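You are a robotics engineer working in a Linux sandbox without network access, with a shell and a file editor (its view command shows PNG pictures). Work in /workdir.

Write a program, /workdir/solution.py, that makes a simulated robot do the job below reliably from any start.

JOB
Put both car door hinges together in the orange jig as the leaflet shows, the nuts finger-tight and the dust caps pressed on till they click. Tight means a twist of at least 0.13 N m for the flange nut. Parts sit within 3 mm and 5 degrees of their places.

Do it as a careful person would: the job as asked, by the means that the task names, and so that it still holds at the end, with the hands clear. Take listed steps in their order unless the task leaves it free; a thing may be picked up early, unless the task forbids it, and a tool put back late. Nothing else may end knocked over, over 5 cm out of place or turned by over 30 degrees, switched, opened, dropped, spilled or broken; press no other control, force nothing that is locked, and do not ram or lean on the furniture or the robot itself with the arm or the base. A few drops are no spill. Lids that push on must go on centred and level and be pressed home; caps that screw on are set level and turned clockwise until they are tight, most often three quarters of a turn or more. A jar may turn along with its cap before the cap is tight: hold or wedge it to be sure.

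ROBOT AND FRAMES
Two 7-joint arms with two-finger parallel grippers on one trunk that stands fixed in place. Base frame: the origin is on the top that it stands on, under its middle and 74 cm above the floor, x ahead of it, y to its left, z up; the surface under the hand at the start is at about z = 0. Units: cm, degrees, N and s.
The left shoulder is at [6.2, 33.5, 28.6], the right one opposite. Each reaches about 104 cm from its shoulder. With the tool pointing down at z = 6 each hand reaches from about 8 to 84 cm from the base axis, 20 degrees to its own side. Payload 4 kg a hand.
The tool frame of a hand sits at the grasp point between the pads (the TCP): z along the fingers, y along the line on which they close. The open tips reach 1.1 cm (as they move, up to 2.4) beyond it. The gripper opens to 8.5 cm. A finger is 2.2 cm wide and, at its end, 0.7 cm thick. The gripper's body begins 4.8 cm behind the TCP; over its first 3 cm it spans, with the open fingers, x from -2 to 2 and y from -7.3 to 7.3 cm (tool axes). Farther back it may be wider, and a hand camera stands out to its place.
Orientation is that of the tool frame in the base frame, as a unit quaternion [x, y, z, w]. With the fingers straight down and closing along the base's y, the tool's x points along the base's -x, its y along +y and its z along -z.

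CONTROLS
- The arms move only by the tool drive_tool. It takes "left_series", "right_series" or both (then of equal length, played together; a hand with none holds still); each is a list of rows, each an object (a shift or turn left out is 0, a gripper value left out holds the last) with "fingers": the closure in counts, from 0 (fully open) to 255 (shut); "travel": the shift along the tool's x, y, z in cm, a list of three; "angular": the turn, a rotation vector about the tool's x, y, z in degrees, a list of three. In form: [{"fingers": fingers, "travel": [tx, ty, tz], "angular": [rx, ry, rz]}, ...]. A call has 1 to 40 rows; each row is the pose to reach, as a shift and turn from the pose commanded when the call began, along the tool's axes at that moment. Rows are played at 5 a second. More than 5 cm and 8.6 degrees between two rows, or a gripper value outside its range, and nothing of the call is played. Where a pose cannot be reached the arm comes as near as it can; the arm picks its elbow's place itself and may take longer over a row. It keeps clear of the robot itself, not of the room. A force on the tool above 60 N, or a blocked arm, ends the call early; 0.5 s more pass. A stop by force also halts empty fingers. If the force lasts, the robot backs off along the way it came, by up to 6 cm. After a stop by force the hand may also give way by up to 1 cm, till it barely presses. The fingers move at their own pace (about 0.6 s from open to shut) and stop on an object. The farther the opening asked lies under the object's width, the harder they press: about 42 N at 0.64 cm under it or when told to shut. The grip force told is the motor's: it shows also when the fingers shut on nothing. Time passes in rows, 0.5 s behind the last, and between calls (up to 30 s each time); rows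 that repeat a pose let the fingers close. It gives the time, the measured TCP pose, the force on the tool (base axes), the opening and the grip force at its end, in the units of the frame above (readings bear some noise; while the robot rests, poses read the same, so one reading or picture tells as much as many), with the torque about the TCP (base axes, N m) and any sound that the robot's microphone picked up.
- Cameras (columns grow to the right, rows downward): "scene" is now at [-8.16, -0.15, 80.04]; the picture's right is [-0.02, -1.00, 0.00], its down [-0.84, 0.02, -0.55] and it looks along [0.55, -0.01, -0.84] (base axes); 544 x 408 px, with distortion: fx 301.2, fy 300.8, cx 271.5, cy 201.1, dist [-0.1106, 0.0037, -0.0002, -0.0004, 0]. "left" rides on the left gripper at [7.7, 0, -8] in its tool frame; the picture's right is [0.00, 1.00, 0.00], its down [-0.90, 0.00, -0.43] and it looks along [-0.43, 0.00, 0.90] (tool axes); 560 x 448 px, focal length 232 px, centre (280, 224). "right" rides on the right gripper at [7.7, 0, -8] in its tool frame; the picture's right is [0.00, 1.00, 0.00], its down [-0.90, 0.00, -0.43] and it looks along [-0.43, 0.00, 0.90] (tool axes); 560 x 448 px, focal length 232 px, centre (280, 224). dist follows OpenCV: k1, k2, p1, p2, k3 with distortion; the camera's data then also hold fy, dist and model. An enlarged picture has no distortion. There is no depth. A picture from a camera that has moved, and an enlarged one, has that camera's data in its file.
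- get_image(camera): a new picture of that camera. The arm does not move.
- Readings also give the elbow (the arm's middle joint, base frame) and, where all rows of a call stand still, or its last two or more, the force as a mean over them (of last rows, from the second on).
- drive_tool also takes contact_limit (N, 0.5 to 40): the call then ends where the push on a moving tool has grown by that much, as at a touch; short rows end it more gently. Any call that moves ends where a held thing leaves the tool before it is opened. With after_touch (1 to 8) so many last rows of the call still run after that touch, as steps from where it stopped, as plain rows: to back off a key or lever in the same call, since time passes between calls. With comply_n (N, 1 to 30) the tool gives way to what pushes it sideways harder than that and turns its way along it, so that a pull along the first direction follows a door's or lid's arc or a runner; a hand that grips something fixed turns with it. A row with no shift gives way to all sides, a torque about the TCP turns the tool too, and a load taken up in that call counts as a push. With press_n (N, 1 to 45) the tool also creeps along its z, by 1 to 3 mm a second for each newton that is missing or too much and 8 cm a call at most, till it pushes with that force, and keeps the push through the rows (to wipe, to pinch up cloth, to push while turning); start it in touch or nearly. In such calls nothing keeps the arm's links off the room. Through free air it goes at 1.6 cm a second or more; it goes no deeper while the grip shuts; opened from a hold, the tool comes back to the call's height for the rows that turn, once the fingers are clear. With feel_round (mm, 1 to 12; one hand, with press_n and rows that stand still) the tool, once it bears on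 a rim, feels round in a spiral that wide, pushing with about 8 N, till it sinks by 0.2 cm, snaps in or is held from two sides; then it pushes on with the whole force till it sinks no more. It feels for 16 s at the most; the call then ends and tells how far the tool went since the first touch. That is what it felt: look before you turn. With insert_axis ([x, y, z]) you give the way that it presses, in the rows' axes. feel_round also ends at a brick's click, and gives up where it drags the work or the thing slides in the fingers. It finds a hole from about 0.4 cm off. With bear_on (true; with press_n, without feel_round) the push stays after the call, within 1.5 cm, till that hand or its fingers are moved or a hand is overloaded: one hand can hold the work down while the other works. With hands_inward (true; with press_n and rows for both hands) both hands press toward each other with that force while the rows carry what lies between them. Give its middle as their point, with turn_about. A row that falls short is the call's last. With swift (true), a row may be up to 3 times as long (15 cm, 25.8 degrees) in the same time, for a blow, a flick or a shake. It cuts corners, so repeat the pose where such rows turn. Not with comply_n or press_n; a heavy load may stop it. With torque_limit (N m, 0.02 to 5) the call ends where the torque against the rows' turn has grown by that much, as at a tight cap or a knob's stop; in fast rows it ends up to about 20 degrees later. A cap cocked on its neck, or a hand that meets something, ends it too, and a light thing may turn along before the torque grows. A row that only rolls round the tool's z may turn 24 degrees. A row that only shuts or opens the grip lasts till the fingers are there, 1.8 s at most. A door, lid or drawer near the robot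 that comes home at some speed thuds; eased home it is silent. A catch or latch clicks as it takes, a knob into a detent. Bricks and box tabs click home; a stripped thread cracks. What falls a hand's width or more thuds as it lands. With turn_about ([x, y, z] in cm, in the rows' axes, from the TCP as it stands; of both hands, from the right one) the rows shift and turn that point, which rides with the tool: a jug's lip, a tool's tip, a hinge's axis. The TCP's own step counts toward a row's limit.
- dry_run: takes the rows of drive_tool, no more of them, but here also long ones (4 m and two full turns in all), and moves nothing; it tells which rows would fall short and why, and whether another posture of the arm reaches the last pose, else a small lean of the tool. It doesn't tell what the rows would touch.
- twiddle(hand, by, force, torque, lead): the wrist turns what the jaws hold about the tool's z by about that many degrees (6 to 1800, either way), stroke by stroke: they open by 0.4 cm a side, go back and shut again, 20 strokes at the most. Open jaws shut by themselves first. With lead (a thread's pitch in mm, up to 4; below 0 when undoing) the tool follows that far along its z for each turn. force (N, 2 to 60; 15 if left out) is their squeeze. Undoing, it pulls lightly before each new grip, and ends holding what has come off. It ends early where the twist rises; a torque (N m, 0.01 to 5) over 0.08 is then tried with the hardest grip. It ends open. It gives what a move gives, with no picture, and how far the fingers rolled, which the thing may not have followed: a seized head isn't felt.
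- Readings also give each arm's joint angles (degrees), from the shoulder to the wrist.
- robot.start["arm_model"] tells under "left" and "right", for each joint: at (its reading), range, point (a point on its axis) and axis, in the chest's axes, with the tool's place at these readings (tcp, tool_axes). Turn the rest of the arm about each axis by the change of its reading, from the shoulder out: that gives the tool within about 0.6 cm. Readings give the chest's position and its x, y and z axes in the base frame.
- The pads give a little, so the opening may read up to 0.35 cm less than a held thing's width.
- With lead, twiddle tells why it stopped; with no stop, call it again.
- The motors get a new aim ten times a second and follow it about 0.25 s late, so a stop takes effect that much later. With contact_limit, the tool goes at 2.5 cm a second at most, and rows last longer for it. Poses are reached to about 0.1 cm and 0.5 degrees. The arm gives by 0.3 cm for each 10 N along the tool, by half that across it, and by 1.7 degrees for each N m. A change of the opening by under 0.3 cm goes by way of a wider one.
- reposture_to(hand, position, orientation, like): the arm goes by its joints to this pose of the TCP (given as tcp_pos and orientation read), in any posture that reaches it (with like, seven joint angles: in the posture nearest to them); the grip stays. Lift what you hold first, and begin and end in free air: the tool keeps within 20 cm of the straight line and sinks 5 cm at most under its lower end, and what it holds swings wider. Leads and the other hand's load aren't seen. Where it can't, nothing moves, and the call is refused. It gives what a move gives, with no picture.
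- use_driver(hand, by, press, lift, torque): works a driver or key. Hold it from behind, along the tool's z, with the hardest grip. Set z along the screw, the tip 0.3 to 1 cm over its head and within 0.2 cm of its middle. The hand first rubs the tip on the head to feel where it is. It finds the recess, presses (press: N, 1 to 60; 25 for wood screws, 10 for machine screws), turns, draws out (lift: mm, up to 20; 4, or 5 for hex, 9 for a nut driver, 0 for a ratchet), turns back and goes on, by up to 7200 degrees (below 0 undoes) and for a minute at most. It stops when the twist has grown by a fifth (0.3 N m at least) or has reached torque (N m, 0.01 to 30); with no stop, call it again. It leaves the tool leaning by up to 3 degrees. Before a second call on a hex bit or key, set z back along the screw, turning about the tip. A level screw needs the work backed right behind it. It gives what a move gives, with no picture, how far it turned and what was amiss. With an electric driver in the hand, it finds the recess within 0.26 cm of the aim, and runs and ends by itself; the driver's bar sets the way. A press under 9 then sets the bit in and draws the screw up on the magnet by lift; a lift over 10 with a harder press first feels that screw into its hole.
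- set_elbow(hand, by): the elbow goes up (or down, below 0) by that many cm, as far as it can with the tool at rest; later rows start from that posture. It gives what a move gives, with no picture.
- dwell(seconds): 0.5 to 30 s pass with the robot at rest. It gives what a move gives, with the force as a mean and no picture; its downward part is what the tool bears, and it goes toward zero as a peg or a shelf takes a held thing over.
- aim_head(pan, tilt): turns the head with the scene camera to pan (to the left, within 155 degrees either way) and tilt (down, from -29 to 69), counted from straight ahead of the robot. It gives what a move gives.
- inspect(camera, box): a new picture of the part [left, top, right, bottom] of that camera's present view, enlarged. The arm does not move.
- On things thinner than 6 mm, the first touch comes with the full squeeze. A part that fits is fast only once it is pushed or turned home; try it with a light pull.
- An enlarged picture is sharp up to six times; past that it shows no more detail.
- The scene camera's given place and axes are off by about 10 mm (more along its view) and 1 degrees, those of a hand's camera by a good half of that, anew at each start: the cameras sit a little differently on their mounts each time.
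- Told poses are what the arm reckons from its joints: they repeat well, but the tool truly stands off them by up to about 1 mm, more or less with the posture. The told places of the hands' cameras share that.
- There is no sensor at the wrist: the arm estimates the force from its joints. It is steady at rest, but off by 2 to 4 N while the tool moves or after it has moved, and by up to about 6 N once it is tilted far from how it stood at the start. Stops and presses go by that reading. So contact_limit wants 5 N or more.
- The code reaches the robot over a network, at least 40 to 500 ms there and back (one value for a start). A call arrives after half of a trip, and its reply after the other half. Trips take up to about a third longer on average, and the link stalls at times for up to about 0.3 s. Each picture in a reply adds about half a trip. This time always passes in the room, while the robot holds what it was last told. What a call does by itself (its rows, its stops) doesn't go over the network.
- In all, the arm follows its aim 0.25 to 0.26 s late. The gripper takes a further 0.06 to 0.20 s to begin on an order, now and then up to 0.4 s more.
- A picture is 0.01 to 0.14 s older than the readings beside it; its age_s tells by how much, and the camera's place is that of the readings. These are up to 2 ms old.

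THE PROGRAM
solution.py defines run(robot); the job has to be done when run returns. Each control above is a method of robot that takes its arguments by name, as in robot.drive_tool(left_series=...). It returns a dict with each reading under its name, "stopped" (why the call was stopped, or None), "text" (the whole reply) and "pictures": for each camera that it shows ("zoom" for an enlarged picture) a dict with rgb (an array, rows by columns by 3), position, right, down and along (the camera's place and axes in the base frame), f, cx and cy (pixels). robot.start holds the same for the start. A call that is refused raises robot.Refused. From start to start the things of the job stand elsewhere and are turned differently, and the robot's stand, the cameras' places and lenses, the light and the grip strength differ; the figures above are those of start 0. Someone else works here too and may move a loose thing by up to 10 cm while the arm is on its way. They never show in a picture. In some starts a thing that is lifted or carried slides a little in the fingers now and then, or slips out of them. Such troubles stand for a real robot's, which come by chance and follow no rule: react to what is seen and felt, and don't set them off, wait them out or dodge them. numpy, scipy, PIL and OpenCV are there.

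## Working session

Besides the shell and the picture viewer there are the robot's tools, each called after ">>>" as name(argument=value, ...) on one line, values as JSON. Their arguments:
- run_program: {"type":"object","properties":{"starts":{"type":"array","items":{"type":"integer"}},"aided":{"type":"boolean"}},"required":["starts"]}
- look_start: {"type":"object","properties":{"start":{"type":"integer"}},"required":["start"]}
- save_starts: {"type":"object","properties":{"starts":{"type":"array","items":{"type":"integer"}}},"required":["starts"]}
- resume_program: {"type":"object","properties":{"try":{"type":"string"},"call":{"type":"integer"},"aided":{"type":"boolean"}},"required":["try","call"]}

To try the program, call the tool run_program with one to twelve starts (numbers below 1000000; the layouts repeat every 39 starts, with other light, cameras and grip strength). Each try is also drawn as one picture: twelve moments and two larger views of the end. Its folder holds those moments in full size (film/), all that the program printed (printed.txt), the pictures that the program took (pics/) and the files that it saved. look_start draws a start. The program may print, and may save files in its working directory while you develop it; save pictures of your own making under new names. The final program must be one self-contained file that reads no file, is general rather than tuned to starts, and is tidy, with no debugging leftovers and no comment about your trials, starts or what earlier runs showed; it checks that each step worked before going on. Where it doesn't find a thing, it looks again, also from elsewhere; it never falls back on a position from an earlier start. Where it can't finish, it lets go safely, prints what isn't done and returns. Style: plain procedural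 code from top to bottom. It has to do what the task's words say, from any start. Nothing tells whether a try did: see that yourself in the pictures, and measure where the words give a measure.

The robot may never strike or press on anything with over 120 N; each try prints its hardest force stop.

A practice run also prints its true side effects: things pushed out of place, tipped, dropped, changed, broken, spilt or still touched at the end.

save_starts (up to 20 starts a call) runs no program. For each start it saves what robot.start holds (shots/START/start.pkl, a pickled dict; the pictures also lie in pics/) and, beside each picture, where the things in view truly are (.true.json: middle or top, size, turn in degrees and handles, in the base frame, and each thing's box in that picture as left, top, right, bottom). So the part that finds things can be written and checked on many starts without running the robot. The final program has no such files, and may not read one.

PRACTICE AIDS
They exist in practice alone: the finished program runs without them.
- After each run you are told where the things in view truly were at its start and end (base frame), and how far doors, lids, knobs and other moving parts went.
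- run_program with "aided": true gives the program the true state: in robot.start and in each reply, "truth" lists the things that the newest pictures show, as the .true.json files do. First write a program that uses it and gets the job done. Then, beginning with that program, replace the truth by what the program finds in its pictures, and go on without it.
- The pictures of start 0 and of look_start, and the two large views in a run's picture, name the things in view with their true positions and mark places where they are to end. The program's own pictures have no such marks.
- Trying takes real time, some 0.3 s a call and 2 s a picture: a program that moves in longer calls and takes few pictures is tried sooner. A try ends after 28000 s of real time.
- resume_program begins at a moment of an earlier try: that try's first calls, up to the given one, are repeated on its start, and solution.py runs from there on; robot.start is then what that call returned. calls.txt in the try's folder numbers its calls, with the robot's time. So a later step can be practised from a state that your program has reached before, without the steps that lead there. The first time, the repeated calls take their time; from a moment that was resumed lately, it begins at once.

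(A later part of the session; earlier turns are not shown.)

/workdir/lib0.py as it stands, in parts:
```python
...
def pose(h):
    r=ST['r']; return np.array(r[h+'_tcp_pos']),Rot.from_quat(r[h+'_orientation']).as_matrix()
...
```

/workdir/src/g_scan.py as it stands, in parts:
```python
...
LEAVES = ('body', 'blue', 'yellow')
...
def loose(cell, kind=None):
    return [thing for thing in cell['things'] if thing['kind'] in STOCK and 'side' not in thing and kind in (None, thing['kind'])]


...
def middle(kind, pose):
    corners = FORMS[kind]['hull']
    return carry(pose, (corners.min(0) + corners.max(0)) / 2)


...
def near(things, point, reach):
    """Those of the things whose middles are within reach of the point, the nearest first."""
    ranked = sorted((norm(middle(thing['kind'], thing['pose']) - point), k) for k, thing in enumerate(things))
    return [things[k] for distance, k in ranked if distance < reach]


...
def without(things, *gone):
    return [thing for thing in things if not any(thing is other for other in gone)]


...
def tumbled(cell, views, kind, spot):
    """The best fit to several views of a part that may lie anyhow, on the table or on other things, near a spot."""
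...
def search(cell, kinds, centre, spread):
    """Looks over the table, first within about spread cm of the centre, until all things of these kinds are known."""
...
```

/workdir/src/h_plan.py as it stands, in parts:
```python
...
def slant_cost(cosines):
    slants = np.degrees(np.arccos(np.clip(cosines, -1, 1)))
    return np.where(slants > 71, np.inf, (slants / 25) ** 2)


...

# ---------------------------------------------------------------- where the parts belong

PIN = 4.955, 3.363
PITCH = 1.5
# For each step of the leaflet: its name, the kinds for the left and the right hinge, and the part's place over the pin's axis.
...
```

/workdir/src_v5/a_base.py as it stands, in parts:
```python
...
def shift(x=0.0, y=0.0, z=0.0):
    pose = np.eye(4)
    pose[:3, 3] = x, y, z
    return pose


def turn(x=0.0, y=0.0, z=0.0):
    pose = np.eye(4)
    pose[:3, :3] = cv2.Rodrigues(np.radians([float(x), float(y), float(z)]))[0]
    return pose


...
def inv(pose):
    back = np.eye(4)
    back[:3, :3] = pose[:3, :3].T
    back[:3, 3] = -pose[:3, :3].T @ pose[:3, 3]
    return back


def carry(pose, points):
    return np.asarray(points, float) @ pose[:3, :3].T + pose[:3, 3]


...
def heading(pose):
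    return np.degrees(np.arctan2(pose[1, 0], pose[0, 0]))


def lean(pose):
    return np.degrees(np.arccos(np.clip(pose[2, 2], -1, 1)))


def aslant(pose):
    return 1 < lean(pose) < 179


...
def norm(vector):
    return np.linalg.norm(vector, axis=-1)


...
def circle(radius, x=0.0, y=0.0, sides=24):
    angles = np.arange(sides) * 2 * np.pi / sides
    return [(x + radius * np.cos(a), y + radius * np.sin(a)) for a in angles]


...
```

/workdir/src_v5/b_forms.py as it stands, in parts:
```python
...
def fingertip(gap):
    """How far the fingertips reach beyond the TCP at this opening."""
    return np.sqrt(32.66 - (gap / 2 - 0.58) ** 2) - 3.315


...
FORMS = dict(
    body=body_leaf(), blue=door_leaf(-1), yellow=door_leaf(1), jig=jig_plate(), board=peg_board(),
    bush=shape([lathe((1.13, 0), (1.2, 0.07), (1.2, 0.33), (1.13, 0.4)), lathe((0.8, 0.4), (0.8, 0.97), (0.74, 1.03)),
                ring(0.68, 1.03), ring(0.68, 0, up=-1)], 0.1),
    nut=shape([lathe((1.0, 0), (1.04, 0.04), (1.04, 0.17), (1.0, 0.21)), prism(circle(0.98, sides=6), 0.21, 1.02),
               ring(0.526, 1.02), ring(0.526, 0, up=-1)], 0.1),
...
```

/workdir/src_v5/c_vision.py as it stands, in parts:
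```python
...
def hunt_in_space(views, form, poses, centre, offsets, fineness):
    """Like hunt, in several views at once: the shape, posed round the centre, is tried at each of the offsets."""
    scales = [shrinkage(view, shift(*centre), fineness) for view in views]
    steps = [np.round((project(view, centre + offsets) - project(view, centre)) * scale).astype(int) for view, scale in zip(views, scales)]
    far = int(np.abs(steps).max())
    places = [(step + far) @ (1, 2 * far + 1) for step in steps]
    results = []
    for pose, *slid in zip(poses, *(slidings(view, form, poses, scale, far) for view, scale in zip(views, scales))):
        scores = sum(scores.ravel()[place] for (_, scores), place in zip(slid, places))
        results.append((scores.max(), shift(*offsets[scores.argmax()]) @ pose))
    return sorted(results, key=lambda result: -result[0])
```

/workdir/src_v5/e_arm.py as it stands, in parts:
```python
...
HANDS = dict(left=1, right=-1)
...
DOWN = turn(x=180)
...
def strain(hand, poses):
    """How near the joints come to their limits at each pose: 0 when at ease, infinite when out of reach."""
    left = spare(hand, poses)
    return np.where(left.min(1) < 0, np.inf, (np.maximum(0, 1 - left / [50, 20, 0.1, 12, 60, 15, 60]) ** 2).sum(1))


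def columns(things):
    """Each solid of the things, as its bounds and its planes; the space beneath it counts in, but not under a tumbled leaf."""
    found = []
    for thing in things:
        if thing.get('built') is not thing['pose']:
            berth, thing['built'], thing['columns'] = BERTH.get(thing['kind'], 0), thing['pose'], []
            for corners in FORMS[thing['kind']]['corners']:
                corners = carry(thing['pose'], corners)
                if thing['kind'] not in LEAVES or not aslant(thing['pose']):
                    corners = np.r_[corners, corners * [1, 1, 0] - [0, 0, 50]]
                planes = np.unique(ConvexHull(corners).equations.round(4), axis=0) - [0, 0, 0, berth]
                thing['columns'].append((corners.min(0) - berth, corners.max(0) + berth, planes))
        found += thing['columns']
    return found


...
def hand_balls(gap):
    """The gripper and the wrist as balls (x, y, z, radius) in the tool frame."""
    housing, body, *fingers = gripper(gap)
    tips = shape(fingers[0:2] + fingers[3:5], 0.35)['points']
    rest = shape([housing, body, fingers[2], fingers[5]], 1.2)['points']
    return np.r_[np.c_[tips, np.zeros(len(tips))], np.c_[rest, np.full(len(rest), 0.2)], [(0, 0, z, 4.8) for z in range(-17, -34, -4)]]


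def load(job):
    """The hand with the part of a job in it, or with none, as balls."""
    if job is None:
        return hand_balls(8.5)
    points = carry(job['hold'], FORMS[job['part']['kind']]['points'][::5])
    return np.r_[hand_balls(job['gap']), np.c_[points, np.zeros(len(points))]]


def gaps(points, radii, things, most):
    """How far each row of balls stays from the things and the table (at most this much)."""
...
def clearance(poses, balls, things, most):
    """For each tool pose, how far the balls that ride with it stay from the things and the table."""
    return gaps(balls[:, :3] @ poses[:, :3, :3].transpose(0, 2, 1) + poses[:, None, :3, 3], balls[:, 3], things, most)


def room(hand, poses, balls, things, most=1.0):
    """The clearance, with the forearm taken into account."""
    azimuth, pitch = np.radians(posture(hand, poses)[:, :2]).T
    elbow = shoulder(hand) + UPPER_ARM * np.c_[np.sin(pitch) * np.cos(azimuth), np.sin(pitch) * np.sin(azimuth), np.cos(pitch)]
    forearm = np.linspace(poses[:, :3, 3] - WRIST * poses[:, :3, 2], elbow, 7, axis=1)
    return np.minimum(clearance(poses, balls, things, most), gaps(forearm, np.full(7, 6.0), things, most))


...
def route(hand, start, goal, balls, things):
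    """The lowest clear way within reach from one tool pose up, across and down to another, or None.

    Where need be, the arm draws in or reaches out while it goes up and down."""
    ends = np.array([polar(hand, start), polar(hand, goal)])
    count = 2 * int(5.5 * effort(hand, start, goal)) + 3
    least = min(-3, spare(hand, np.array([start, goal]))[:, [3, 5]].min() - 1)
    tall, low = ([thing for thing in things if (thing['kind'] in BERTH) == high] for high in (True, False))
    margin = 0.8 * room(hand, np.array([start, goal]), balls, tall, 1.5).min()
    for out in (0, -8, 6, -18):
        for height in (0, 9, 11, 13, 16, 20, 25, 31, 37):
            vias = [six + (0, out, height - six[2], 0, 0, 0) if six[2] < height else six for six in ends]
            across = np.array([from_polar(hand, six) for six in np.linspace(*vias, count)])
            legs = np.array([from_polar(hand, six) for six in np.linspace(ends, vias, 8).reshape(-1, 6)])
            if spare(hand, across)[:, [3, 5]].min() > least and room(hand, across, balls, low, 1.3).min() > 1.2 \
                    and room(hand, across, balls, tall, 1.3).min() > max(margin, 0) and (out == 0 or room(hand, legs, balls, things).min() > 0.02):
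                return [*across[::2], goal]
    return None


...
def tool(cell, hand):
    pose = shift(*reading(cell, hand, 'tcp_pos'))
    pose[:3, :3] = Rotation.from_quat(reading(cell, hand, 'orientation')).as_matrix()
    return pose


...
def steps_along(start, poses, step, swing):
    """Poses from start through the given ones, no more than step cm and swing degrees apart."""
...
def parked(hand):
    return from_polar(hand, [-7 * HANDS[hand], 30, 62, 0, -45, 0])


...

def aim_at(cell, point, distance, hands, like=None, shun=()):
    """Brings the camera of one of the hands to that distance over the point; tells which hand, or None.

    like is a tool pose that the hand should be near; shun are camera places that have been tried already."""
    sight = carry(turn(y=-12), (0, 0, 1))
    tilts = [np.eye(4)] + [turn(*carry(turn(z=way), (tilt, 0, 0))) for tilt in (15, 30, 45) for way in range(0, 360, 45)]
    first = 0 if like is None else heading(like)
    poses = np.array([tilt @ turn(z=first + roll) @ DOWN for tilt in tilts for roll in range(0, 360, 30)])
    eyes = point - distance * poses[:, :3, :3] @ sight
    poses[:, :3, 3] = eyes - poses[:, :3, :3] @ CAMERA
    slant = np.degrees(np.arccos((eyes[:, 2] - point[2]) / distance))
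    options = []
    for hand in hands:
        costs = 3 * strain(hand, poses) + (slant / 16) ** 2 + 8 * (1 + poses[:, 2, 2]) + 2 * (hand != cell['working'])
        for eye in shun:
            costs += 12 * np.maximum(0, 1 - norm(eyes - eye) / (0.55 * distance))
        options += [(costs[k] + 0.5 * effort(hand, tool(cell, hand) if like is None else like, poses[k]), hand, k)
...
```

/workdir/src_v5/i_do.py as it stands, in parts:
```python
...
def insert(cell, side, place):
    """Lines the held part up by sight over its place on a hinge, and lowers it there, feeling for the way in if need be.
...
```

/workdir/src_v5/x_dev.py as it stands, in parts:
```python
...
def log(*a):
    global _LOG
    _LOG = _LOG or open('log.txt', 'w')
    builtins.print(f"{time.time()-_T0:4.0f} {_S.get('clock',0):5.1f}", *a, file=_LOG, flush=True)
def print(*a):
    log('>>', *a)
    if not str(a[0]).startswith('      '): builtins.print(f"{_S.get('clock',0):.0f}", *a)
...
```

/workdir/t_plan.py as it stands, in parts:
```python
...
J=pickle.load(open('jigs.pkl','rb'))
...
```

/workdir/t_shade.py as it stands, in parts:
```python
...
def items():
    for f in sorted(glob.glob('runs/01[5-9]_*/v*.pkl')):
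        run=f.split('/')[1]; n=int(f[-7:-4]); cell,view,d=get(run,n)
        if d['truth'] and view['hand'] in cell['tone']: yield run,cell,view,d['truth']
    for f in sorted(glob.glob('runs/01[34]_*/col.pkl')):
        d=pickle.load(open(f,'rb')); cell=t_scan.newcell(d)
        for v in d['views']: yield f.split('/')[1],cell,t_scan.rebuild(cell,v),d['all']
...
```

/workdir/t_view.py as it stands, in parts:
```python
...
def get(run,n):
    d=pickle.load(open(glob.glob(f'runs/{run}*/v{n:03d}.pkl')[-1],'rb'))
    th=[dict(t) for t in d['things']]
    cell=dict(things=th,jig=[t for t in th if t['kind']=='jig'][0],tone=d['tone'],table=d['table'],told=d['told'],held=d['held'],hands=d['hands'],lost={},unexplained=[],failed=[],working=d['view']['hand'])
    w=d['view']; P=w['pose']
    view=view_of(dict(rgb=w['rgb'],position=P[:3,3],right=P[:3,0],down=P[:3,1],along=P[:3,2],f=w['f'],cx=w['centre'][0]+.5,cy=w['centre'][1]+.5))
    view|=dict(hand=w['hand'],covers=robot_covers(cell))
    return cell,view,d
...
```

```bash
cd /workdir; grep -n "studied\|>>\|plan \|INSTALL" runs/027_start278/log.txt | cut -c1-190 | sed -n 14,80p
```

```text
144: 446 273.3   plan body [20.42, -5.17, 0.0] h171 l0 left cost 3.7 w0.58 g1.48 tilt 0/0 True
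150: 462 280.1   plan body [20.02, -5.23, -0.0] h171 l0 left cost 3.0 w0.58 g1.48 tilt 0/0 True
168: 498 304.9 INSTALL bush -1 call 156
169: 498 304.9   plan bush [28.5, -33.0, 1.55] h-93 l0 left cost 1.2 w1.58 g2.48 tilt 0/0 True
175: 508 307.8   plan bush [28.68, -33.09, 1.55] h-93 l0 left cost 1.0 w1.58 g2.48 tilt 0/0 True
185: 526 324.9 >> Trying anew: DROP bush at jig [4. 6.].
248: 703 445.0   plan bush [14.92, 26.64, 1.55] h-69 l0 right cost 6.3 w1.58 g2.48 tilt 10/10 False
255: 734 461.3   plan bush [14.92, 26.68, 1.55] h-69 l0 right cost 4.6 w1.58 g2.48 tilt 10/10 False
322: 918 598.2   plan bush [41.55, 16.13, -0.0] h0 l0 left cost 1.2 w1.58 g2.48 tilt 0/0 True
328: 932 604.1   plan bush [41.5, 16.05, 0.0] h-0 l0 left cost 0.6 w1.58 g2.48 tilt 0/0 True
334: 940 615.4 >> Trying anew: the fingers closed to 0.0 cm on the bush.
383:1091 720.9   plan bush [35.23, 14.23, -0.0] h-0 l0 right cost 1.1 w1.58 g2.48 tilt 0/0 True
395:1129 740.1   studied bush [35.0, 14.3, 0.5] [35.05, 14.27, -0.01] l172 s 0.58 e 0.23 truth [([35.0, 14.2, 0.5], 180)]
396:1138 740.1   plan bush [35.11, 14.29, 0.5] h15 l172 right cost 29.7 w2.38 g3.28 tilt 0/8 False
402:1164 761.2   plan bush [35.12, 14.34, 0.5] h15 l172 right cost 29.5 w2.38 g3.28 tilt 0/8 False
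413:1196 786.6   plan bush [15.94, 22.72, 0.77] h-0 l0 right cost 7.0 w1.58 g2.48 tilt 0/0 False
419:1211 792.5   plan bush [16.95, 21.62, 2.58] h-69 l180 right cost 28.9 w2.38 g3.28 tilt 70/50 False
426:1239 807.2   plan bush [16.77, 21.49, 2.58] h-69 l180 right cost 26.1 w2.38 g3.28 tilt 70/50 False
498:1413 962.4   plan bush [42.62, 12.45, -0.0] h-0 l0 right cost 1.0 w1.58 g2.48 tilt 0/0 True
504:1421 967.3   plan bush [42.64, 12.66, 0.0] h0 l0 right cost 0.6 w1.58 g2.48 tilt 0/0 True
524:1451 989.6 INSTALL bush 1 call 495
587:1628 1120.6   plan bush [43.4, 23.56, -0.0] h-0 l0 left cost 2.7 w1.58 g2.48 tilt 0/0 True
594:1644 1130.3   plan bush [43.42, 23.93, 0.0] h-0 l0 left cost 0.8 w1.58 g2.48 tilt 0/0 True
604:1660 1146.5 >> Trying anew: DROP bush at jig [-12.  10.].
667:1823 1260.7   plan bush [38.39, 4.42, -0.0] h0 l0 right cost 2.2 w1.58 g2.48 tilt 0/0 True
679:1862 1278.9   studied bush [38.5, 4.3, 0.5] [38.53, 4.33, -0.04] l180 s 0.55 e 0.20 truth [([38.4, 4.3, 0.5], 180)]
680:1874 1278.9   plan bush [38.53, 4.33, 0.48] h-164 l180 right cost 29.0 w2.38 g3.28 tilt 0/0 False
686:1900 1300.2   plan bush [38.45, 4.3, 0.48] h-164 l180 right cost 28.6 w2.38 g3.28 tilt 0/0 False
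759:2077 1444.5   plan bush [39.67, 18.04, -0.0] h-0 l0 right cost 2.0 w1.58 g2.48 tilt 0/0 True
771:2111 1461.2   studied bush [39.4, 18.0, 0.5] [39.42, 18.03, -0.03] l169 s 0.53 e 0.18 truth []
772:2118 1461.2   plan bush [39.51, 18.0, 0.48] h17 l169 right cost 30.4 w2.38 g3.28 tilt 0/11 False
778:2151 1481.6   plan bush [39.5, 17.98, 0.48] h17 l169 right cost 30.1 w2.38 g3.28 tilt 0/11 False
850:2319 1633.2   plan bush [41.24, -9.83, -0.0] h-0 l0 right cost 1.9 w1.58 g2.48 tilt 0/0 True
862:2349 1649.0   studied bush [41.5, -10.1, 0.5] [41.47, -10.06, -0.08] l174 s 0.58 e 0.24 truth [([41.4, -10.0, 0.5], 180)]
868:2384 1670.3 >> Trying anew: there is no way to grasp the bush.
934:2573 1813.1   plan bush [41.3, -10.11, 0.0] h0 l0 left cost 0.6 w1.58 g2.48 tilt 0/0 True
940:2586 1817.4   plan bush [41.51, -9.83, -0.0] h0 l0 left cost 0.3 w1.58 g2.48 tilt 0/0 True
960:2618 1841.4 INSTALL blue -1 call 930
961:2619 1841.4   plan blue [10.23, -11.11, -0.0] h129 l0 left cost 2.9 w0.6 g1.5 tilt 0/0 True
967:2632 1847.7   plan blue [10.26, -11.03, -0.0] h129 l0 left cost 1.5 w0.6 g1.5 tilt 0/0 True
977:2653 1866.0 >> Trying anew: DROP blue at jig [ 3. -3.].
996:2719 1896.6   studied blue [7.3, -9.3, 0.0] [7.53, -8.16, 1.02] l90 s 0.38 e 0.04 truth [([7.5, -8.1, 1.1], 90)]
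997:2726 1896.6   plan blue [4.62, -8.07, 1.43] h134 l90 left cost 19.1 w4.04 g4.94 tilt 0/1 False
1003:2762 1926.4   plan blue [4.59, -8.09, 1.43] h134 l90 left cost 18.6 w4.04 g4.94 tilt 0/1 False
1014:2818 1951.4   plan blue [42.47, 13.28, 1.44] h-114 l90 right cost 20.4 w0.6 g1.5 tilt 59/40 False
1027:2886 1986.9   studied blue [41.8, 16.1, 1.1] [41.45, 16.06, 1.21] l90 s 0.42 e 0.09 truth [([41.4, 16.0, 1.1], 90)]
1028:2906 1986.9   plan blue [42.47, 13.34, 1.65] h-113 l90 right cost 18.7 w0.6 g1.5 tilt 58/41 False
1034:2938 2020.5   plan blue [42.44, 13.4, 1.65] h-113 l90 right cost 18.0 w0.6 g1.5 tilt 58/41 False
1045:2961 2051.1   plan blue [31.39, 32.5, 0.0] h120 l0 right cost 2.9 w0.6 g1.5 tilt 0/0 True
1051:2970 2054.0   plan blue [31.42, 32.47, -0.0] h120 l0 right cost 2.1 w0.6 g1.5 tilt 0/0 True
1061:2994 2073.4 >> Trying anew: DROP blue at jig [ 1. -4.].
1070:3009 2080.2   plan blue [19.97, -2.21, 0.0] h34 l0 right cost 3.1 w0.6 g1.5 tilt 0/0 True
1076:3024 2086.7   plan blue [19.95, -2.24, 0.0] h33 l0 right cost 2.5 w0.6 g1.5 tilt 0/0 True
1086:3045 2105.7 >> Trying anew: DROP blue at jig [ 6. -2.].
1105:3112 2140.7   studied blue [7.2, -24.7, 0.0] [8.23, -25.07, 1.97] l0 s 0.48 e 0.14 truth [([8.3, -25.1, 2.0], 0)]
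1106:3113 2140.7   plan blue [9.8, -23.63, -0.05] h-4 l0 right cost 9.1 w0.6 g1.5 tilt 40/40 False
1107:3115 2140.7   plan blue [9.8, -23.63, -0.05] h-4 l0 left cost 13.2 w2.89 g3.79 tilt 30/30 False
1108:3118 2140.7   plan blue [9.8, -23.63, -0.05] h-4 l0 right cost 13.9 w0.6 g1.5 tilt 40/40 False
1109:3121 2140.7   plan blue [9.8, -23.63, -0.05] h-4 l0 right cost 15.1 w0.6 g1.5 tilt 40/40 False
1110:3124 2140.7   plan blue [9.8, -23.63, -0.05] h-4 l0 right cost 18.1 w2.89 g3.79 tilt 40/40 False
1111:3126 2140.7   plan blue [9.8, -23.63, -0.05] h-4 l0 left cost 19.2 w2.89 g3.79 tilt 30/30 False
1112:3128 2140.7   plan blue [9.8, -23.63, -0.05] h-4 l0 right cost 19.9 w0.6 g1.5 tilt 40/40 False
1113:3130 2140.7   plan blue [9.8, -23.63, -0.05] h-4 l0 right cost 21.1 w0.6 g1.5 tilt 40/40 False
1114:3132 2140.7   plan blue [9.8, -23.63, -0.05] h-4 l0 left cost 23.0 w2.89 g3.79 tilt 50/50 False
1115:3134 2140.7   plan blue [9.8, -23.63, -0.05] h-4 l0 right cost 24.1 w2.89 g3.79 tilt 40/40 False
1116:3134 2140.7 >> Trying anew: no grasp of the blue held up to a second look.
1117:3135 2140.7   plan blue [9.8, -23.63, -0.05] h-4 l0 right cost 25.9 w0.6 g1.5 tilt 40/40 False
```

```bash
cd /workdir; export OMP_NUM_THREADS=1 OPENBLAS_NUM_THREADS=1; sed -n '255,266p;318,336p;383,395p' runs/027_start278/log.txt | sed 's/J \[[^]]*\]//' | cut -c1-220
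```

```text
 734 461.3   plan bush [14.92, 26.68, 1.55] h-69 l0 right cost 4.6 w1.58 g2.48 tilt 10/10 False
 738 468.8 drive r 5  [15.31, 26.68, 9.02] F [-0.0, -0.0, 2.0] g 2.45   
 741 472.4 drive r 15 {'contact_limit': 8} [15.34, 26.73, 4.52] F [0.0, 1.0, -0.0] g 2.45   
 741 472.4   lower -> 0.03 [0.04, 0.01]
 743 473.6 drive r 1  [15.35, 26.74, 4.53] F [1.0, 1.0, -0.0] g 1.53   
 744 474.6 drive r 2  [15.33, 26.77, 8.59] F [-1.0, 0.0, -0.0] g 1.53   
 750 477.6 drive r 11  [41.88, 15.96, 7.98] F [1.0, 0.0, 1.0] g 1.53   
 756 481.4 drive r 16 {'contact_limit': 6} [41.82, 15.95, 3.03] F [0.0, 2.0, 2.0] g 1.53   
 756 481.4   lower -> 0.09 [-0.02, 0.03]
 757 482.6 drive r 1  [41.82, 15.92, 2.93] F [-0.0, 2.0, 0.0] g 3.57   
 759 483.6 drive r 2  [42.53, 15.69, 6.93] F [2.0, 0.0, 0.0] g 3.57   
 763 487.2 drive r 14  [27.42, -6.05, 35.19] F [-0.0, 0.0, 2.0] g 8.53   
 910 593.8   scan: bush0.46 yellow0.50 board0.53 blue0.54 cap0.67 cap0.60 nut0.52 nut0.48 board0.72 bush0.75 bush0.53 odd []
 914 598.2 drive l 14  [46.74, 2.99, 31.09] F [2.0, 3.0, -2.0] g 8.53   
 916 598.2 VIEW 72 call 304 search left 60
 918 598.2   scan: yellow0.50 board0.72 bush0.75 board0.52 blue0.71 bush0.49 cap0.90 cap0.88 bush0.59 nut0.53 nut0.59 odd [[1.0, -7.0, 0.0], [28.0, -33.0, 0.0], [14.0, -14.0, 0.0]]
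 918 598.2   plan bush [41.55, 16.13, -0.0] h0 l0 left cost 1.2 w1.58 g2.48 tilt 0/0 True
 923 604.1 drive l 13  [41.62, 16.11, 10.94] F [0.0, 0.0, -1.0] g 8.53   
 925 604.1 VIEW 73 call 307 look_again left 60
 927 604.1   scan: yellow0.50 bush0.75 board0.52 blue0.71 bush0.49 cap0.90 nut0.53 nut0.59 board0.48 cap0.86 bush0.64 odd [[1.0, -7.0, 0.0], [28.0, -33.0, 0.0], [14.0, -14.0, 0.0]]
 930 604.1 VIEW 74 call 308 look_again left 18
 931 604.1   scan: yellow0.50 bush0.75 board0.52 blue0.71 bush0.49 cap0.90 nut0.53 nut0.59 board0.48 cap0.86 bush0.70 odd [[1.0, -7.0, 0.0], [28.0, -33.0, 0.0], [14.0, -14.0, 0.0]]
 932 604.1   plan bush [41.5, 16.05, 0.0] h-0 l0 left cost 0.6 w1.58 g2.48 tilt 0/0 True
 934 609.4 drive l 5  [41.51, 16.09, 7.39] F [0.0, 2.0, -1.0] g 2.48   
 938 613.0 drive l 15 {'contact_limit': 8} [41.49, 16.04, 2.91] F [0.0, 0.0, -2.0] g 2.48   
 938 613.0   lower -> 0.03 [-0.01, -0.01]
 939 614.2 drive l 1  [41.5, 16.04, 2.92] F [-0.0, 0.0, -2.0] g 0.0   
 940 615.4 drive l 1  [41.5, 16.04, 2.91] F [-0.0, 1.0, -1.0] g 2.48   
 940 615.4 >> Trying anew: the fingers closed to 0.0 cm on the bush.
 942 617.2 drive l 6  [41.48, 16.09, 8.9] F [-0.0, 2.0, -2.0] g 2.48   
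 945 620.7 drive l 13  [32.75, -4.19, 35.25] F [-1.0, 1.0, -2.0] g 8.53   
1091 720.9   plan bush [35.23, 14.23, -0.0] h-0 l0 right cost 1.1 w1.58 g2.48 tilt 0/0 True
1097 728.3 drive r 15  [35.2, 14.28, 10.93] F [-0.0, 2.0, -0.0] g 8.53   
1098 728.3 VIEW 89 call 367 look_again right 60
1101 728.3   scan: yellow0.56 board0.52 blue0.53 bush0.66 cap0.70 nut0.53 board0.53 bush0.53 nut0.52 cap0.68 bush0.58 bush0.46 odd [[35.0, 14.0, 0.0], [17.0, 3.0, 0.0]]
1104 728.3 VIEW 90 call 368 look_again right 18
1105 728.3   scan: yellow0.56 board0.52 blue0.53 bush0.66 cap0.70 nut0.53 board0.53 bush0.53 nut0.52 bush0.46 cap0.70 bush0.44 odd [[17.0, 3.0, 0.0]]
1108 733.9 drive r 6  [29.9, 10.37, 14.35] F [0.0, 1.0, 1.0] g 8.53   
1110 733.9 VIEW 91 call 371 study right 24
1112 736.8 drive r 9  [33.49, 15.17, 15.73] F [0.0, -1.0, 1.0] g 8.53   
1113 736.8 VIEW 92 call 374 study right 24
1117 740.1 drive r 12  [35.51, 14.32, 15.91] F [-0.0, -0.0, -2.0] g 8.53   
1118 740.1 VIEW 93 call 377 study right 24
1129 740.1   studied bush [35.0, 14.3, 0.5] [35.05, 14.27, -0.01] l172 s 0.58 e 0.23 truth [([35.0, 14.2, 0.5], 180)]
```

```bash
cd /workdir; cat t_tum.py; grep -h "studied" runs/02[67]*/log.txt | wc -l; grep -H "studied" runs/027_start27[56]/log.txt | cut -c15-200
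```

```text
from t_view import *
def downs(n):
    k=np.arange(n)+.5; z=1-2*k/n; a=k*2.39996
    return [turn(y=np.degrees(np.arccos(c)))@turn(z=np.degrees(b)) for c,b in zip(z,a)]
def lattice(reach,high,step):
    return np.stack(np.meshgrid(*[np.arange(-r,r+.01,step) for r in (reach,reach,high)]),-1).reshape(-1,3)
TRUE=None
def err(kind,p): return '' if TRUE is None else f"{norm(rotvec(inv(TRUE)@p)):.0f}/{norm(middle(kind,p)-middle(kind,TRUE)):.1f}"
def best(kind,r): 
    if TRUE is None: return ''
    k=[i for i,(s,p) in enumerate(r) if norm(rotvec(inv(TRUE)@p))<20 and norm(middle(kind,p)-middle(kind,TRUE))<1.2]
    return ' '.join(f"#{i}:{r[i][0]:.2f}:{err(kind,r[i][1])}" for i in k[:3])+f' top {r[0][0]:.2f}'
def tumbled(cell,views,kind,spot,nd=120,dy=15,fin=0.3,K=40):
    form=FORMS[kind]; t0=time.time()
    centre=spot+(0,0,3); c=shift(*-middle(kind,np.eye(4)))
    ranked=hunt_in_space(views,form,[shift(*centre)@turn(z=yaw)@d@c for d in downs(nd) for yaw in range(0,360,dy)],centre,lattice(4.5,2.1,fin),fin)
    t1=time.time(); print('  coarse',best(kind,ranked))
    for keep,ang,f in ((60,8,0.2),(20,5,0.14),(8,2.5,0.1)):
        new=[]
        for _,pose in ranked[:keep]:
            m=middle(kind,pose)
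            new.append(hunt_in_space(views,form,[shift(*m)@turn(*sp)@shift(*-m)@pose for sp in lattice(ang,ang,ang)],m,lattice(4*f,4*f,f),f)[0])
        ranked=sorted(new,key=lambda r:-r[0]); print('  ',keep,best(kind,ranked))
    others=screens(cell['things'],spot); fine=grain(views[0],shift(*centre)); out=[]
    for k,(sh,pose) in enumerate(ranked[:6]):
        pose=refit(views,form,pose,(.3,.3,.3,5,5,5),(.15,.08,fine,.7*fine),others)
        out.append((np.mean([support(v,form,pose,others)[0] for v in views]),k,pose,sh))
    out.sort(key=lambda f:-f[0])
    print(f'{t1-t0:.1f} {time.time()-t1:.1f}',' '.join(f'{o[0]:.2f}#{o[1]}' for o in out[:6]),middle(kind,out[0][2]).round(2),out[0][2][2,:3].round(2),[float(round(fill(v,kind,out[0][2]),2)) for v in views])
    return out[0][2]
if __name__=='__main__':
    for ns in ((16,17,28),(23,24,21),(16,21),(17,28),(17,21)):
        views=[]
        for n in ns:
            cell,view,d=get('025_start263',n)
            cell['things']=[t for t in cell['things'] if t['kind']!='body' or 'side' in t or t['pose'][1,3]>15]
            strays(cell,view); views.append(view); view['known']=[]
            for f,P,_ in screens(cell['things'],np.array([23.3,2.2,0])):
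                pts,nn=outline(view,f,P); view['known'].append((carry(P,pts),nn))
        pose=tumbled(cell,views,'body',np.array([23.3,2.2,0]),fin=float(sys.argv[1]))
        if TRUE is None: TRUE=pose
85
275/log.txt: 308 181.2   studied body [26.9, 14.9, 0.0] [26.97, 14.72, 2.53] l16 s 0.58 e 0.21 truth [([26.9, 14.8, 2.6], 16)]
275/log.txt: 546 332.0   studied body [29.1, 14.4, 0.0] [32.23, 19.08, -1.17] l163 s 0.29 e -0.24 truth [([28.1, 13.3, 1.9], 124)]
275/log.txt: 622 381.0   studied body [29.4, 11.0, 0.0] [28.18, 13.27, 1.84] l124 s 0.43 e 0.10 truth [([29.5, 5.0, 4.4], 0), ([28.1, 13.3, 1.9], 124)]
275/log.txt: 738 439.3   studied body [28.2, 13.3, 1.8] [28.17, 13.26, 1.83] l124 s 0.45 e 0.12 truth [([29.5, 5.0, 4.4], 0), ([28.1, 13.3, 1.9], 124)]
275/log.txt:1108 698.8   studied bush [26.0, -2.3, 1.5] [25.93, -2.25, 1.5] l0 s 0.58 e 0.14 truth [([25.8, -2.2, 1.5], 180)]
275/log.txt:1305 840.8   studied bush [36.5, -1.8, 1.1] [36.32, -1.91, 0.86] l120 s 0.50 e 0.16 truth [([36.5, -1.9, 0.9], 60)]
275/log.txt:1483 966.0   studied blue [35.8, 5.8, 0.0] [35.56, 4.7, 1.19] l90 s 0.43 e 0.06 truth [([35.7, 4.6, 1.1], 90)]
275/log.txt:1683 1092.3   studied blue [29.5, -0.1, 0.0] [28.56, -2.09, 5.19] l66 s 0.50 e 0.10 truth [([28.5, -2.1, 5.3], 65)]
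275/log.txt:1879 1210.2   studied blue [30.8, -3.3, 0.0] [35.83, -3.62, 4.88] l61 s 0.29 e -0.14 truth [([36.4, -3.3, 2.8], 90)]
275/log.txt:1929 1249.6   studied blue [36.0, -1.9, 0.0] [36.49, -3.37, 2.76] l90 s 0.40 e 0.02 truth [([36.4, -3.3, 2.8], 90)]
275/log.txt:2277 1492.8   studied yellow [30.8, -3.3, 0.0] [29.72, 0.55, -0.34] l99 s 0.27 e -0.25 truth []
275/log.txt:2324 1528.8   studied yellow [46.0, 12.3, 0.0] [45.43, 12.84, 2.75] l91 s 0.41 e 0.05 truth [([45.4, 13.0, 2.8], 90)]
275/log.txt:2532 1674.8   studied bush [30.8, -3.3, 0.0] [32.67, -4.48, 0.63] l95 s 0.36 e -0.24 truth [([28.8, -5.1, 3.7], 180), ([28.8, 5.1, 3.7], 180)]
275/log.txt:2724 1808.3   studied bush [6.3, -1.5, 0.5] [5.95, -1.65, 0.83] l120 s 0.46 e 0.10 truth [([5.9, -1.5, 0.9], 60)]
276/log.txt: 278 150.5   studied body [29.8, -19.8, 0.0] [29.68, -20.24, 2.81] l90 s 0.41 e 0.07 truth [([29.7, -20.3, 2.7], 90)]
276/log.txt: 512 286.3   studied body [16.9, -6.3, 0.0] [17.64, -6.09, 2.22] l91 s 0.47 e 0.13 truth [([17.7, -6.1, 2.2], 90)]
276/log.txt: 712 420.1   studied bush [22.5, -2.4, 0.7] [22.46, -2.39, 0.8] l166 s 0.60 e 0.25 truth [([22.5, -2.4, 0.7], 13)]
276/log.txt:1091 659.3   studied bush [29.6, 8.1, 0.5] [29.62, 8.13, 0.99] l120 s 0.59 e 0.26 truth [([29.6, 8.2, 0.9], 60), ([34.6, 15.5, 2.0], 0), ([28.8, 0.0, 3.7], 180)]
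276/log.txt:1310 793.2   studied blue [30.9, -20.9, 0.0] [29.97, -21.22, 2.85] l90 s 0.46 e 0.09 truth [([30.0, -21.2, 2.8], 90)]
276/log.txt:1478 919.2   studied blue [11.8, 12.8, 2.0] [12.49, 12.56, 3.1] l90 s 0.40 e 0.07 truth [([12.5, 12.6, 3.0], 90)]
276/log.txt:1631 1020.2   studied blue [28.2, -2.5, 0.0] [27.38, -3.11, 3.57] l90 s 0.44 e 0.07 truth [([27.4, -3.1, 3.5], 90)]
276/log.txt:1855 1153.1   studied yellow [42.8, -16.1, 0.0] [42.37, -15.73, 3.01] l91 s 0.49 e 0.16 truth [([42.5, -15.6, 3.0], 90)]
276/log.txt:2067 1304.4   studied yellow [43.6, -1.5, 0.0] [43.83, -1.15, 0.86] l155 s 0.53 e 0.19 truth [([43.9, -1.1, 0.8], 154)]
276/log.txt:2204 1388.1   studied yellow [51.2, 21.1, 2.9] [51.26, 20.93, 3.01] l90 s 0.52 e 0.19 truth [([51.3, 21.0, 3.0], 90)]
276/log.txt:2412 1535.9   studied bush [28.2, -4.9, 2.1] [28.25, -4.96, 2.21] l42 s 0.60 e 0.22 truth [([28.7, -10.0, 3.7], 180), ([28.2, -4.9, 2.1], 138), ([28.8, 0.0, 3.7], 180)]
276/log.txt:3112 1924.6   studied cap [25.8, 1.5, 2.3] [25.76, -2.19, 1.04] l74 s 0.40 e -0.25 truth []
```

```bash
cd /workdir; export OMP_NUM_THREADS=1 OPENBLAS_NUM_THREADS=1; python3 - <<'E'
p='src/c_vision.py'; s=open(p).read()
old='''        scores = sum(scores.ravel()[place] for (_, scores), place in zip(slid, places))
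'''
new='''        scores = sum(scores.ravel()[place] for (_, scores), place in zip(slid, places))
        scores[carry(pose, form['hull'])[:, 2].min() + offsets[:, 2] < -0.15 - fineness] = 0
'''
assert old in s; s=s.replace(old,new)
s=s.replace("is tried at each of the offsets.","is tried at each offset above the table.")
open(p,'w').write(s)
E
cat > t_st.py <<'E'
from t_view import *
import re,ast
def cases():
    out=[]
    for f in sorted(glob.glob('runs/02[6789]*/log.txt')):
        run=f.split('/')[1]; vs=[]
        for l in open(f):
            m=re.search(r'VIEW (\d+) call \d+ (\w+)',l)
            if m: vs=vs+[int(m[1])] if m[2]=='study' else []
            m=re.search(r'studied (\w+) (\[[^]]*\]).* truth (.*)',l)
            if m: out.append((run,vs,m[1],ast.literal_eval(m[2]),[t for t in ast.literal_eval(m[3])])); vs=[]
    return out
def setup(c):
    run,vs,kind,spot,tr=c; views=[]
    for n in vs: cell,view,d=get(run,n); views.append(view)
    tr=[t for t in tr if not any('side' in th and norm(middle(th['kind'],th['pose'])-t[0])<.6 for th in cell['things'])]
    return cell,views,kind,np.array(spot),tr
def boost(view,gain):
    m=view['smooth'].mean(-1,keepdims=True); return {k:v for k,v in view.items() if not isinstance(k,tuple)}|dict(smooth=m+gain*(view['smooth']-m))
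if __name__=='__main__':
    gain=float(sys.argv[1]); res=[]
    for c in cases():
        cell,views,kind,spot,tr=setup(c); t0=time.time()
        r=tumbled(cell,[boost(v,gain) for v in views],kind,spot)
        res.append((c,r))
        if 'pose' in r:
            err=min([norm(middle(kind,r['pose'])-t[0]) for t in tr],default=99)
            print(c[0],c[1][0],kind,f"err {err:.1f} l{lean(r['pose']):.0f} s {r['share']:.2f} e {r['evidence']:.2f} {time.time()-t0:.0f}s",flush=True)
        pickle.dump(res,open(f'/tmp/st{gain}.pkl','wb'))
E
(python3 t_st.py 1 > /tmp/st1.txt 2>&1 &); (python3 t_st.py 2.5 > /tmp/st2.txt 2>&1 &) ; sleep 120; paste /tmp/st1.txt /tmp/st2.txt
```

```text
026_start236 14 body err 0.3 l90 s 0.50 e 0.16 31s	026_start236 14 body err 0.3 l90 s 0.51 e 0.17 31s
026_start236 24 body err 0.4 l95 s 0.36 e 0.01 29s	026_start236 24 body err 0.4 l95 s 0.37 e 0.02 30s
026_start236 37 body err 0.2 l90 s 0.45 e 0.11 32s	026_start236 37 body err 0.2 l90 s 0.45 e 0.11 31s
```

```bash
cd /workdir; export OMP_NUM_THREADS=1 OPENBLAS_NUM_THREADS=1; python3 - <<'E'
def sub(p,old,new):
    s=open(p).read(); assert s.count(old)==1,(p,old,s.count(old)); open(p,'w').write(s.replace(old,new))
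sub('src/e_arm.py','''def columns(things):
    """Each solid of the things, as its bounds and its planes; the space beneath it counts in, but not under a tumbled leaf."""
''','''def columns(things):
    """Each solid of the things, as its bounds and its planes.

    The space beneath it counts in, but not under a tumbled leaf or a thing that is marked as bare."""
''')
sub('src/e_arm.py',"if thing['kind'] not in LEAVES or not aslant(thing['pose']):","if 'bare' not in thing and not (thing['kind'] in LEAVES and aslant(thing['pose'])):")
sub('src/e_arm.py','''    margin = 0.8 * room(hand, np.array([start, goal]), balls, tall, 1.5).min()
''','''    margin = 0.8 * room(hand, np.array([start, goal]), balls, tall, 1.5).min()
    floor = 0.02 if margin > 0 else 1.25 * margin - 0.1
''')
sub('src/e_arm.py',"room(hand, legs, balls, things).min() > 0.02):","room(hand, legs, balls, things).min() > floor):")
sub('src/e_arm.py','''def aim_at(cell''','''def leanings(tilts, first=0):
    """The tool pointing down, and tilted by these angles to eight sides, in twelve rolls from the first."""
    leans = [np.eye(4)] + [turn(*carry(turn(z=way), (tilt, 0, 0))) for tilt in tilts for way in range(0, 360, 45)]
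    return np.array([tilt @ turn(z=first + roll) @ DOWN for tilt in leans for roll in range(0, 360, 30)])


def aim_at(cell''')
sub('src/e_arm.py','''    tilts = [np.eye(4)] + [turn(*carry(turn(z=way), (tilt, 0, 0))) for tilt in (15, 30, 45) for way in range(0, 360, 45)]
    first = 0 if like is None else heading(like)
    poses = np.array([tilt @ turn(z=first + roll) @ DOWN for tilt in tilts for roll in range(0, 360, 30)])
''','''    poses = leanings((15, 30, 45), 0 if like is None else heading(like))
''')
sub('src/h_plan.py','''

# ---------------------------------------------------------------- where the parts belong
''','''

def shoves(part, others):
    """Ways to slide a part with the shut fingertips, from behind or bearing on its top: where they start, their way, and the cost."""
    points, centre = carry(part['pose'], FORMS[part['kind']]['points'][::3]), middle(part['kind'], part['pose'])
    low, top = points[:, 2].min(), points[:, 2].max()
    lengths = np.arange(0, 5.1, 0.5)
    for angle in range(0, 360, 15):
        way = carry(turn(z=angle), X)
        passing = gaps(points + 0.25 * Z + lengths[:, None, None] * way, np.zeros(len(points)), others, 0)
        for length in lengths[np.minimum.accumulate(passing) > passing[0] - 0.1][4::3]:
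            around = np.array([[(x, y, low + 0.5)] for radius in (2.5, 4, 6) for x, y in circle(radius, *(centre + length * way)[:2])])
            cost = 40 * (gaps(around, [0], others, 0.1) < 0).mean() - length / 2
            yield points[points[:, 2] > top - 0.1].mean(0) - 0.3 * Z, length * way, cost + 6
            for back in ((centre - points) @ way).max() + np.array([0.8, 1.3, 2]):
                for height in np.linspace(low + 0.3, top - 0.35, 3):
                    yield np.r_[(centre - back * way)[:2], height], (back + length - 0.8) * way - ((centre - points) @ way).max() * way, \\
                        cost + height - low + 0.3 * back


def plan_shove(cell, part):
    """The hand and the tool poses (drawn back, at the part, past it, drawn back) for the best of the shoves, or None."""
    others = [dict(kind=thing['kind'], pose=thing['pose'], bare=True) for thing in without(cell['things'], part)]
    turns, balls, options = leanings((20, 40, 55), heading(cell['jig']['pose'])), hand_balls(0), []
    corners = np.array([(x, y, fingertip(0)) for x in (-1.1, 1.1) for y in (-0.7, 0.7)]) @ turns[:, :3, :3].transpose(0, 2, 1)
    turns[:, :3, 3] = [-four[four[:, 2] < four[:, 2].min() + 0.05].mean(0) for four in corners]
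    eases = {hand: slant_cost(-turns[:, 2, 2]) + 2 * strain(hand, shift(*part['pose'][:3, 3]) @ turns) for hand in cell['hands']}
    for spot, way, cost in shoves(part, others):
        beside = [part] if gaps(spot[None, None], [0], [part], 1)[0] > 0.1 else []
        clear = clearance(shift(*spot) @ turns, balls[::23], others + beside, 0.1) > 0.05
        cost += 5 * sum(norm(pose[:3, 3] - spot - way - fingertip(0) * Z) < 2 for _, pose in cell['failed'])
        options += [(cost + ease[k], hand, k, *spot, *way, bool(beside)) for hand, ease in eases.items() for k in np.flatnonzero(clear & np.isfinite(ease))]
    for _, hand, k, *numbers, beside in sorted(options)[:6000]:
        start = shift(*numbers[:3]) @ turns[k]
        path = np.array([start @ shift(z=-7), start, shift(*numbers[3:]) @ start, shift(*numbers[3:]) @ start @ shift(z=-7)])
        if room(hand, start[None], balls, others + [part] * beside, 0.1)[0] > 0.05 and np.isfinite(strain(hand, path)).all() \\
                and room(hand, np.array(steps_along(path[0], path[1:], 0.7, 9)), balls, others, 0.1).min() > 0.05 \\
                and room(hand, path[[0, 3]], hand_balls(8.5), cell['things']).min() > 0.5:
            return hand, path
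    return None


# ---------------------------------------------------------------- where the parts belong
''')
E
cat > t_sh.py <<'E'
from t_mc import *
for arg in sys.argv[1:]:
    run,n,kind=arg.split(':'); d=pickle.load(open(glob.glob(f'runs/{run}*/v{int(n):03d}.pkl')[0],'rb'))
    cell=dict(things=d['things'],told=d['told'],hands=d['hands'],table=d['table'],working=d['view']['hand'],failed=[],unexplained=[])
    cell['jig']=[t for t in cell['things'] if t['kind']=='jig'][0]; J=inv(cell['jig']['pose'])
    at=tool(cell,d['view']['hand'])[:3,3]*[1,1,0]
    part=near(loose(cell,kind),at,40)[0]; t0=time.time()
    print(arg,cell['hands'],middle(kind,part['pose']).round(1),carry(J,middle(kind,part['pose'])).round(1),round(lean(part['pose'])))
    for k in range(2):
      r=plan_shove(cell,part)
      if r:
        hand,path=r; print('  ',hand,'tilt',round(180-lean(path[1])),'tip',carry(J@path[1],(0,0,fingertip(0))).round(1),'way',(J@path[2]-J@path[1])[:3,3].round(1),bool(route(hand,parked(hand),path[0],load(None),cell['things'])),f'{time.time()-t0:.0f}s',flush=True)
        cell['failed'].append((hand,path[2]))
      else: print('  none',f'{time.time()-t0:.0f}s')
E
ls runs/027_start27{5,6,7,8}/v*.pkl | awk -F/ '{a[$2]=$3} END{for(k in a)print k,a[k]}'; timeout 500 python3 t_sh.py 027_start275:190:bush 027_start276:160:bush 027_start277:225:bush
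```

```text
027_start275 v214.pkl
027_start276 v200.pkl
027_start277 v251.pkl
027_start278 v268.pkl
027_start275:190:bush ['left', 'right'] [ 5.8 -1.7  0.8] [  1.6 -19.7   0.8] 120
  none 7s
  none 16s
027_start276:160:bush ['left', 'right'] [ 43.4 -13.    0.5] [ 8.  18.   0.5] 180
   left tilt 0 tip [ 9.8 19.8  0.3] way [-3.9 -3.9  0. ] True 7s
   left tilt 0 tip [ 5.5 18.   0.3] way [ 5.5 -0.   0. ] True 14s
027_start277:225:bush ['left', 'right'] [20.7 11.4  1.5] [-6.4  0.4  1.5] 0
   left tilt 40 tip [-7.   0.4  2.2] way [ 1.3 -4.8  0. ] True 8s
   left tilt 40 tip [-7.   0.4  2.2] way [ 0.9 -3.4  0. ] True 20s
```

```bash
cd /workdir; export OMP_NUM_THREADS=1 OPENBLAS_NUM_THREADS=1; cat > /tmp/dbg.py <<'E'
import sys; sys.path.insert(0,'/workdir')
from t_mc import *
d=pickle.load(open('runs/027_start275/v190.pkl','rb'))
cell=dict(things=d['things'],told=d['told'],hands=d['hands'],table=d['table'],working=d['view']['hand'],failed=[],unexplained=[])
cell['jig']=[t for t in cell['things'] if t['kind']=='jig'][0]
part=near(loose(cell,'bush'),np.array([6,-1,0]),40)[0]
print(part['pose'][:3,2].round(2),[(t['kind'],t['pose'][:2,3].round()) for t in cell['things']])
others = [dict(kind=thing['kind'], pose=thing['pose'], bare=True) for thing in without(cell['things'], part)]
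turns, balls = leanings((20, 40, 55), heading(cell['jig']['pose'])), hand_balls(0)
corners = np.array([(x, y, fingertip(0)) for x in (-1.1, 1.1) for y in (-0.7, 0.7)]) @ turns[:, :3, :3].transpose(0, 2, 1)
turns[:, :3, 3] = [-four[four[:, 2] < four[:, 2].min() + 0.05].mean(0) for four in corners]
n=0
for spot,way,cost in shoves(part,others):
    c=clearance(shift(*spot)@turns,balls,others,1); n+=1
    if c.max()>-0.4 and n%7==0:
        k=c.argmax(); P=shift(*spot)@turns[k]
        print(spot.round(1),way.round(1),round(cost,1),c.max().round(2),(c>0.05).sum(),P[:3,2].round(1),[strain(h,P[None]).round(1) for h in HANDS],room('left',(P@shift(z=-7))[None],hand_balls(8.5),cell['things']).round(1))
print(n)
E
python3 /tmp/dbg.py | head -40; paste /tmp/st1.txt /tmp/st2.txt
```

```text
[ 0.52  0.69 -0.5 ] [('post', array([0., 0.])), ('base', array([ 6., 33.])), ('base', array([  6., -33.])), ('jig', array([26., -0.])), ('wall', array([78., -0.])), ('leaflet', array([61., 11.])), ('body', array([29.,  5.])), ('body', array([29., -5.])), ('bush', array([29.,  5.])), ('bush', array([29., -5.])), ('blue', array([29.,  5.])), ('yellow', array([29., -5.])), ('nut', array([30., 35.])), ('board', array([33., 23.])), ('nut', array([44., -9.])), ('board', array([ 33., -28.])), ('cap', array([ 22., -30.])), ('bush', array([29.,  5.])), ('bush', array([ 6., -2.])), ('cap', array([12., 19.]))]
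[ 4.7 -3.7  1. ] [1.3 2.2 0. ] 12.4 -0.34 0 [-0.6  0.6 -0.6] [array([0.]), array([inf])] [1.]
[ 4.9 -3.2  1. ] [1.8 3.  0. ] 8.2 -0.39 0 [-0.6  0.6 -0.6] [array([0.1]), array([inf])] [1.]
[ 4.3 -4.3  1.7] [2.4 4.1 0. ] 9.3 -0.26 0 [-0.6  0.6 -0.6] [array([0.]), array([inf])] [1.]
[ 4.7 -3.7  1.7] [2.8 4.8 0. ] 4.5 -0.34 0 [-0.6  0.6 -0.6] [array([0.]), array([inf])] [1.]
[ 5.4 -3.5  1.7] [0.5 1.9 0. ] 14.2 -0.17 0 [-0.6  0.6 -0.6] [array([0.]), array([inf])] [1.]
[ 5.1 -4.6  0.2] [1.2 4.5 0. ] 10.6 0.07 3 [-0.6  0.6 -0.6] [array([0.6]), array([inf])] [1.]
[ 5.2 -4.   0.2] [1.4 5.3 0. ] 6.3 -0.0 0 [-0.6  0.6 -0.6] [array([0.]), array([inf])] [1.]
[ 6.3 -0.1  0.2] [-0.5 -1.9  0. ] 12.6 -0.35 0 [-0.6 -0.6 -0.6] [array([inf]), array([0.7])] [1.]
[6.6 1.1 1. ] [-0.8 -3.1  0. ] 13.7 0.01 0 [-0.6  0.6 -0.6] [array([0.7]), array([inf])] [1.]
[6.4 0.4 1. ] [-1.  -3.9  0. ] 10.5 -0.23 0 [-0.6  0.6 -0.6] [array([0.]), array([inf])] [0.9]
[ 6.3 -0.1  1. ] [-1.3 -4.8  0. ] 6.3 -0.34 0 [-0.6 -0.6 -0.6] [array([inf]), array([0.])] [1.]
[6.6 1.1 1.7] [-1.6 -6.   0. ] 7.4 0.01 0 [-0.6  0.6 -0.6] [array([0.]), array([inf])] [0.2]
390
026_start236 14 body err 0.3 l90 s 0.50 e 0.16 31s	026_start236 14 body err 0.3 l90 s 0.51 e 0.17 31s
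026_start236 24 body err 0.4 l95 s 0.36 e 0.01 29s	026_start236 24 body err 0.4 l95 s 0.37 e 0.02 30s
026_start236 37 body err 0.2 l90 s 0.45 e 0.11 32s	026_start236 37 body err 0.2 l90 s 0.45 e 0.11 31s
026_start256 15 body err 0.1 l91 s 0.63 e 0.29 28s	026_start256 15 body err 0.1 l91 s 0.64 e 0.30 29s
026_start256 27 body err 0.2 l79 s 0.57 e 0.22 27s	026_start256 27 body err 0.2 l79 s 0.58 e 0.23 27s
026_start256 37 body err 0.2 l65 s 0.56 e 0.12 32s	026_start256 37 body err 0.2 l65 s 0.57 e 0.13 31s
026_start256 58 body err 0.1 l108 s 0.42 e 0.08 45s	026_start256 58 body err 0.1 l108 s 0.45 e 0.12 46s
026_start256 65 cap err 0.2 l0 s 0.69 e 0.30 9s	026_start256 65 cap err 0.2 l0 s 0.71 e 0.32 10s
026_start256 82 body err 0.0 l89 s 0.41 e 0.05 46s	026_start256 82 body err 0.0 l89 s 0.44 e 0.09 42s
026_start256 92 body err 0.1 l107 s 0.46 e 0.10 41s	026_start256 92 body err 0.1 l107 s 0.48 e 0.12 42s
```

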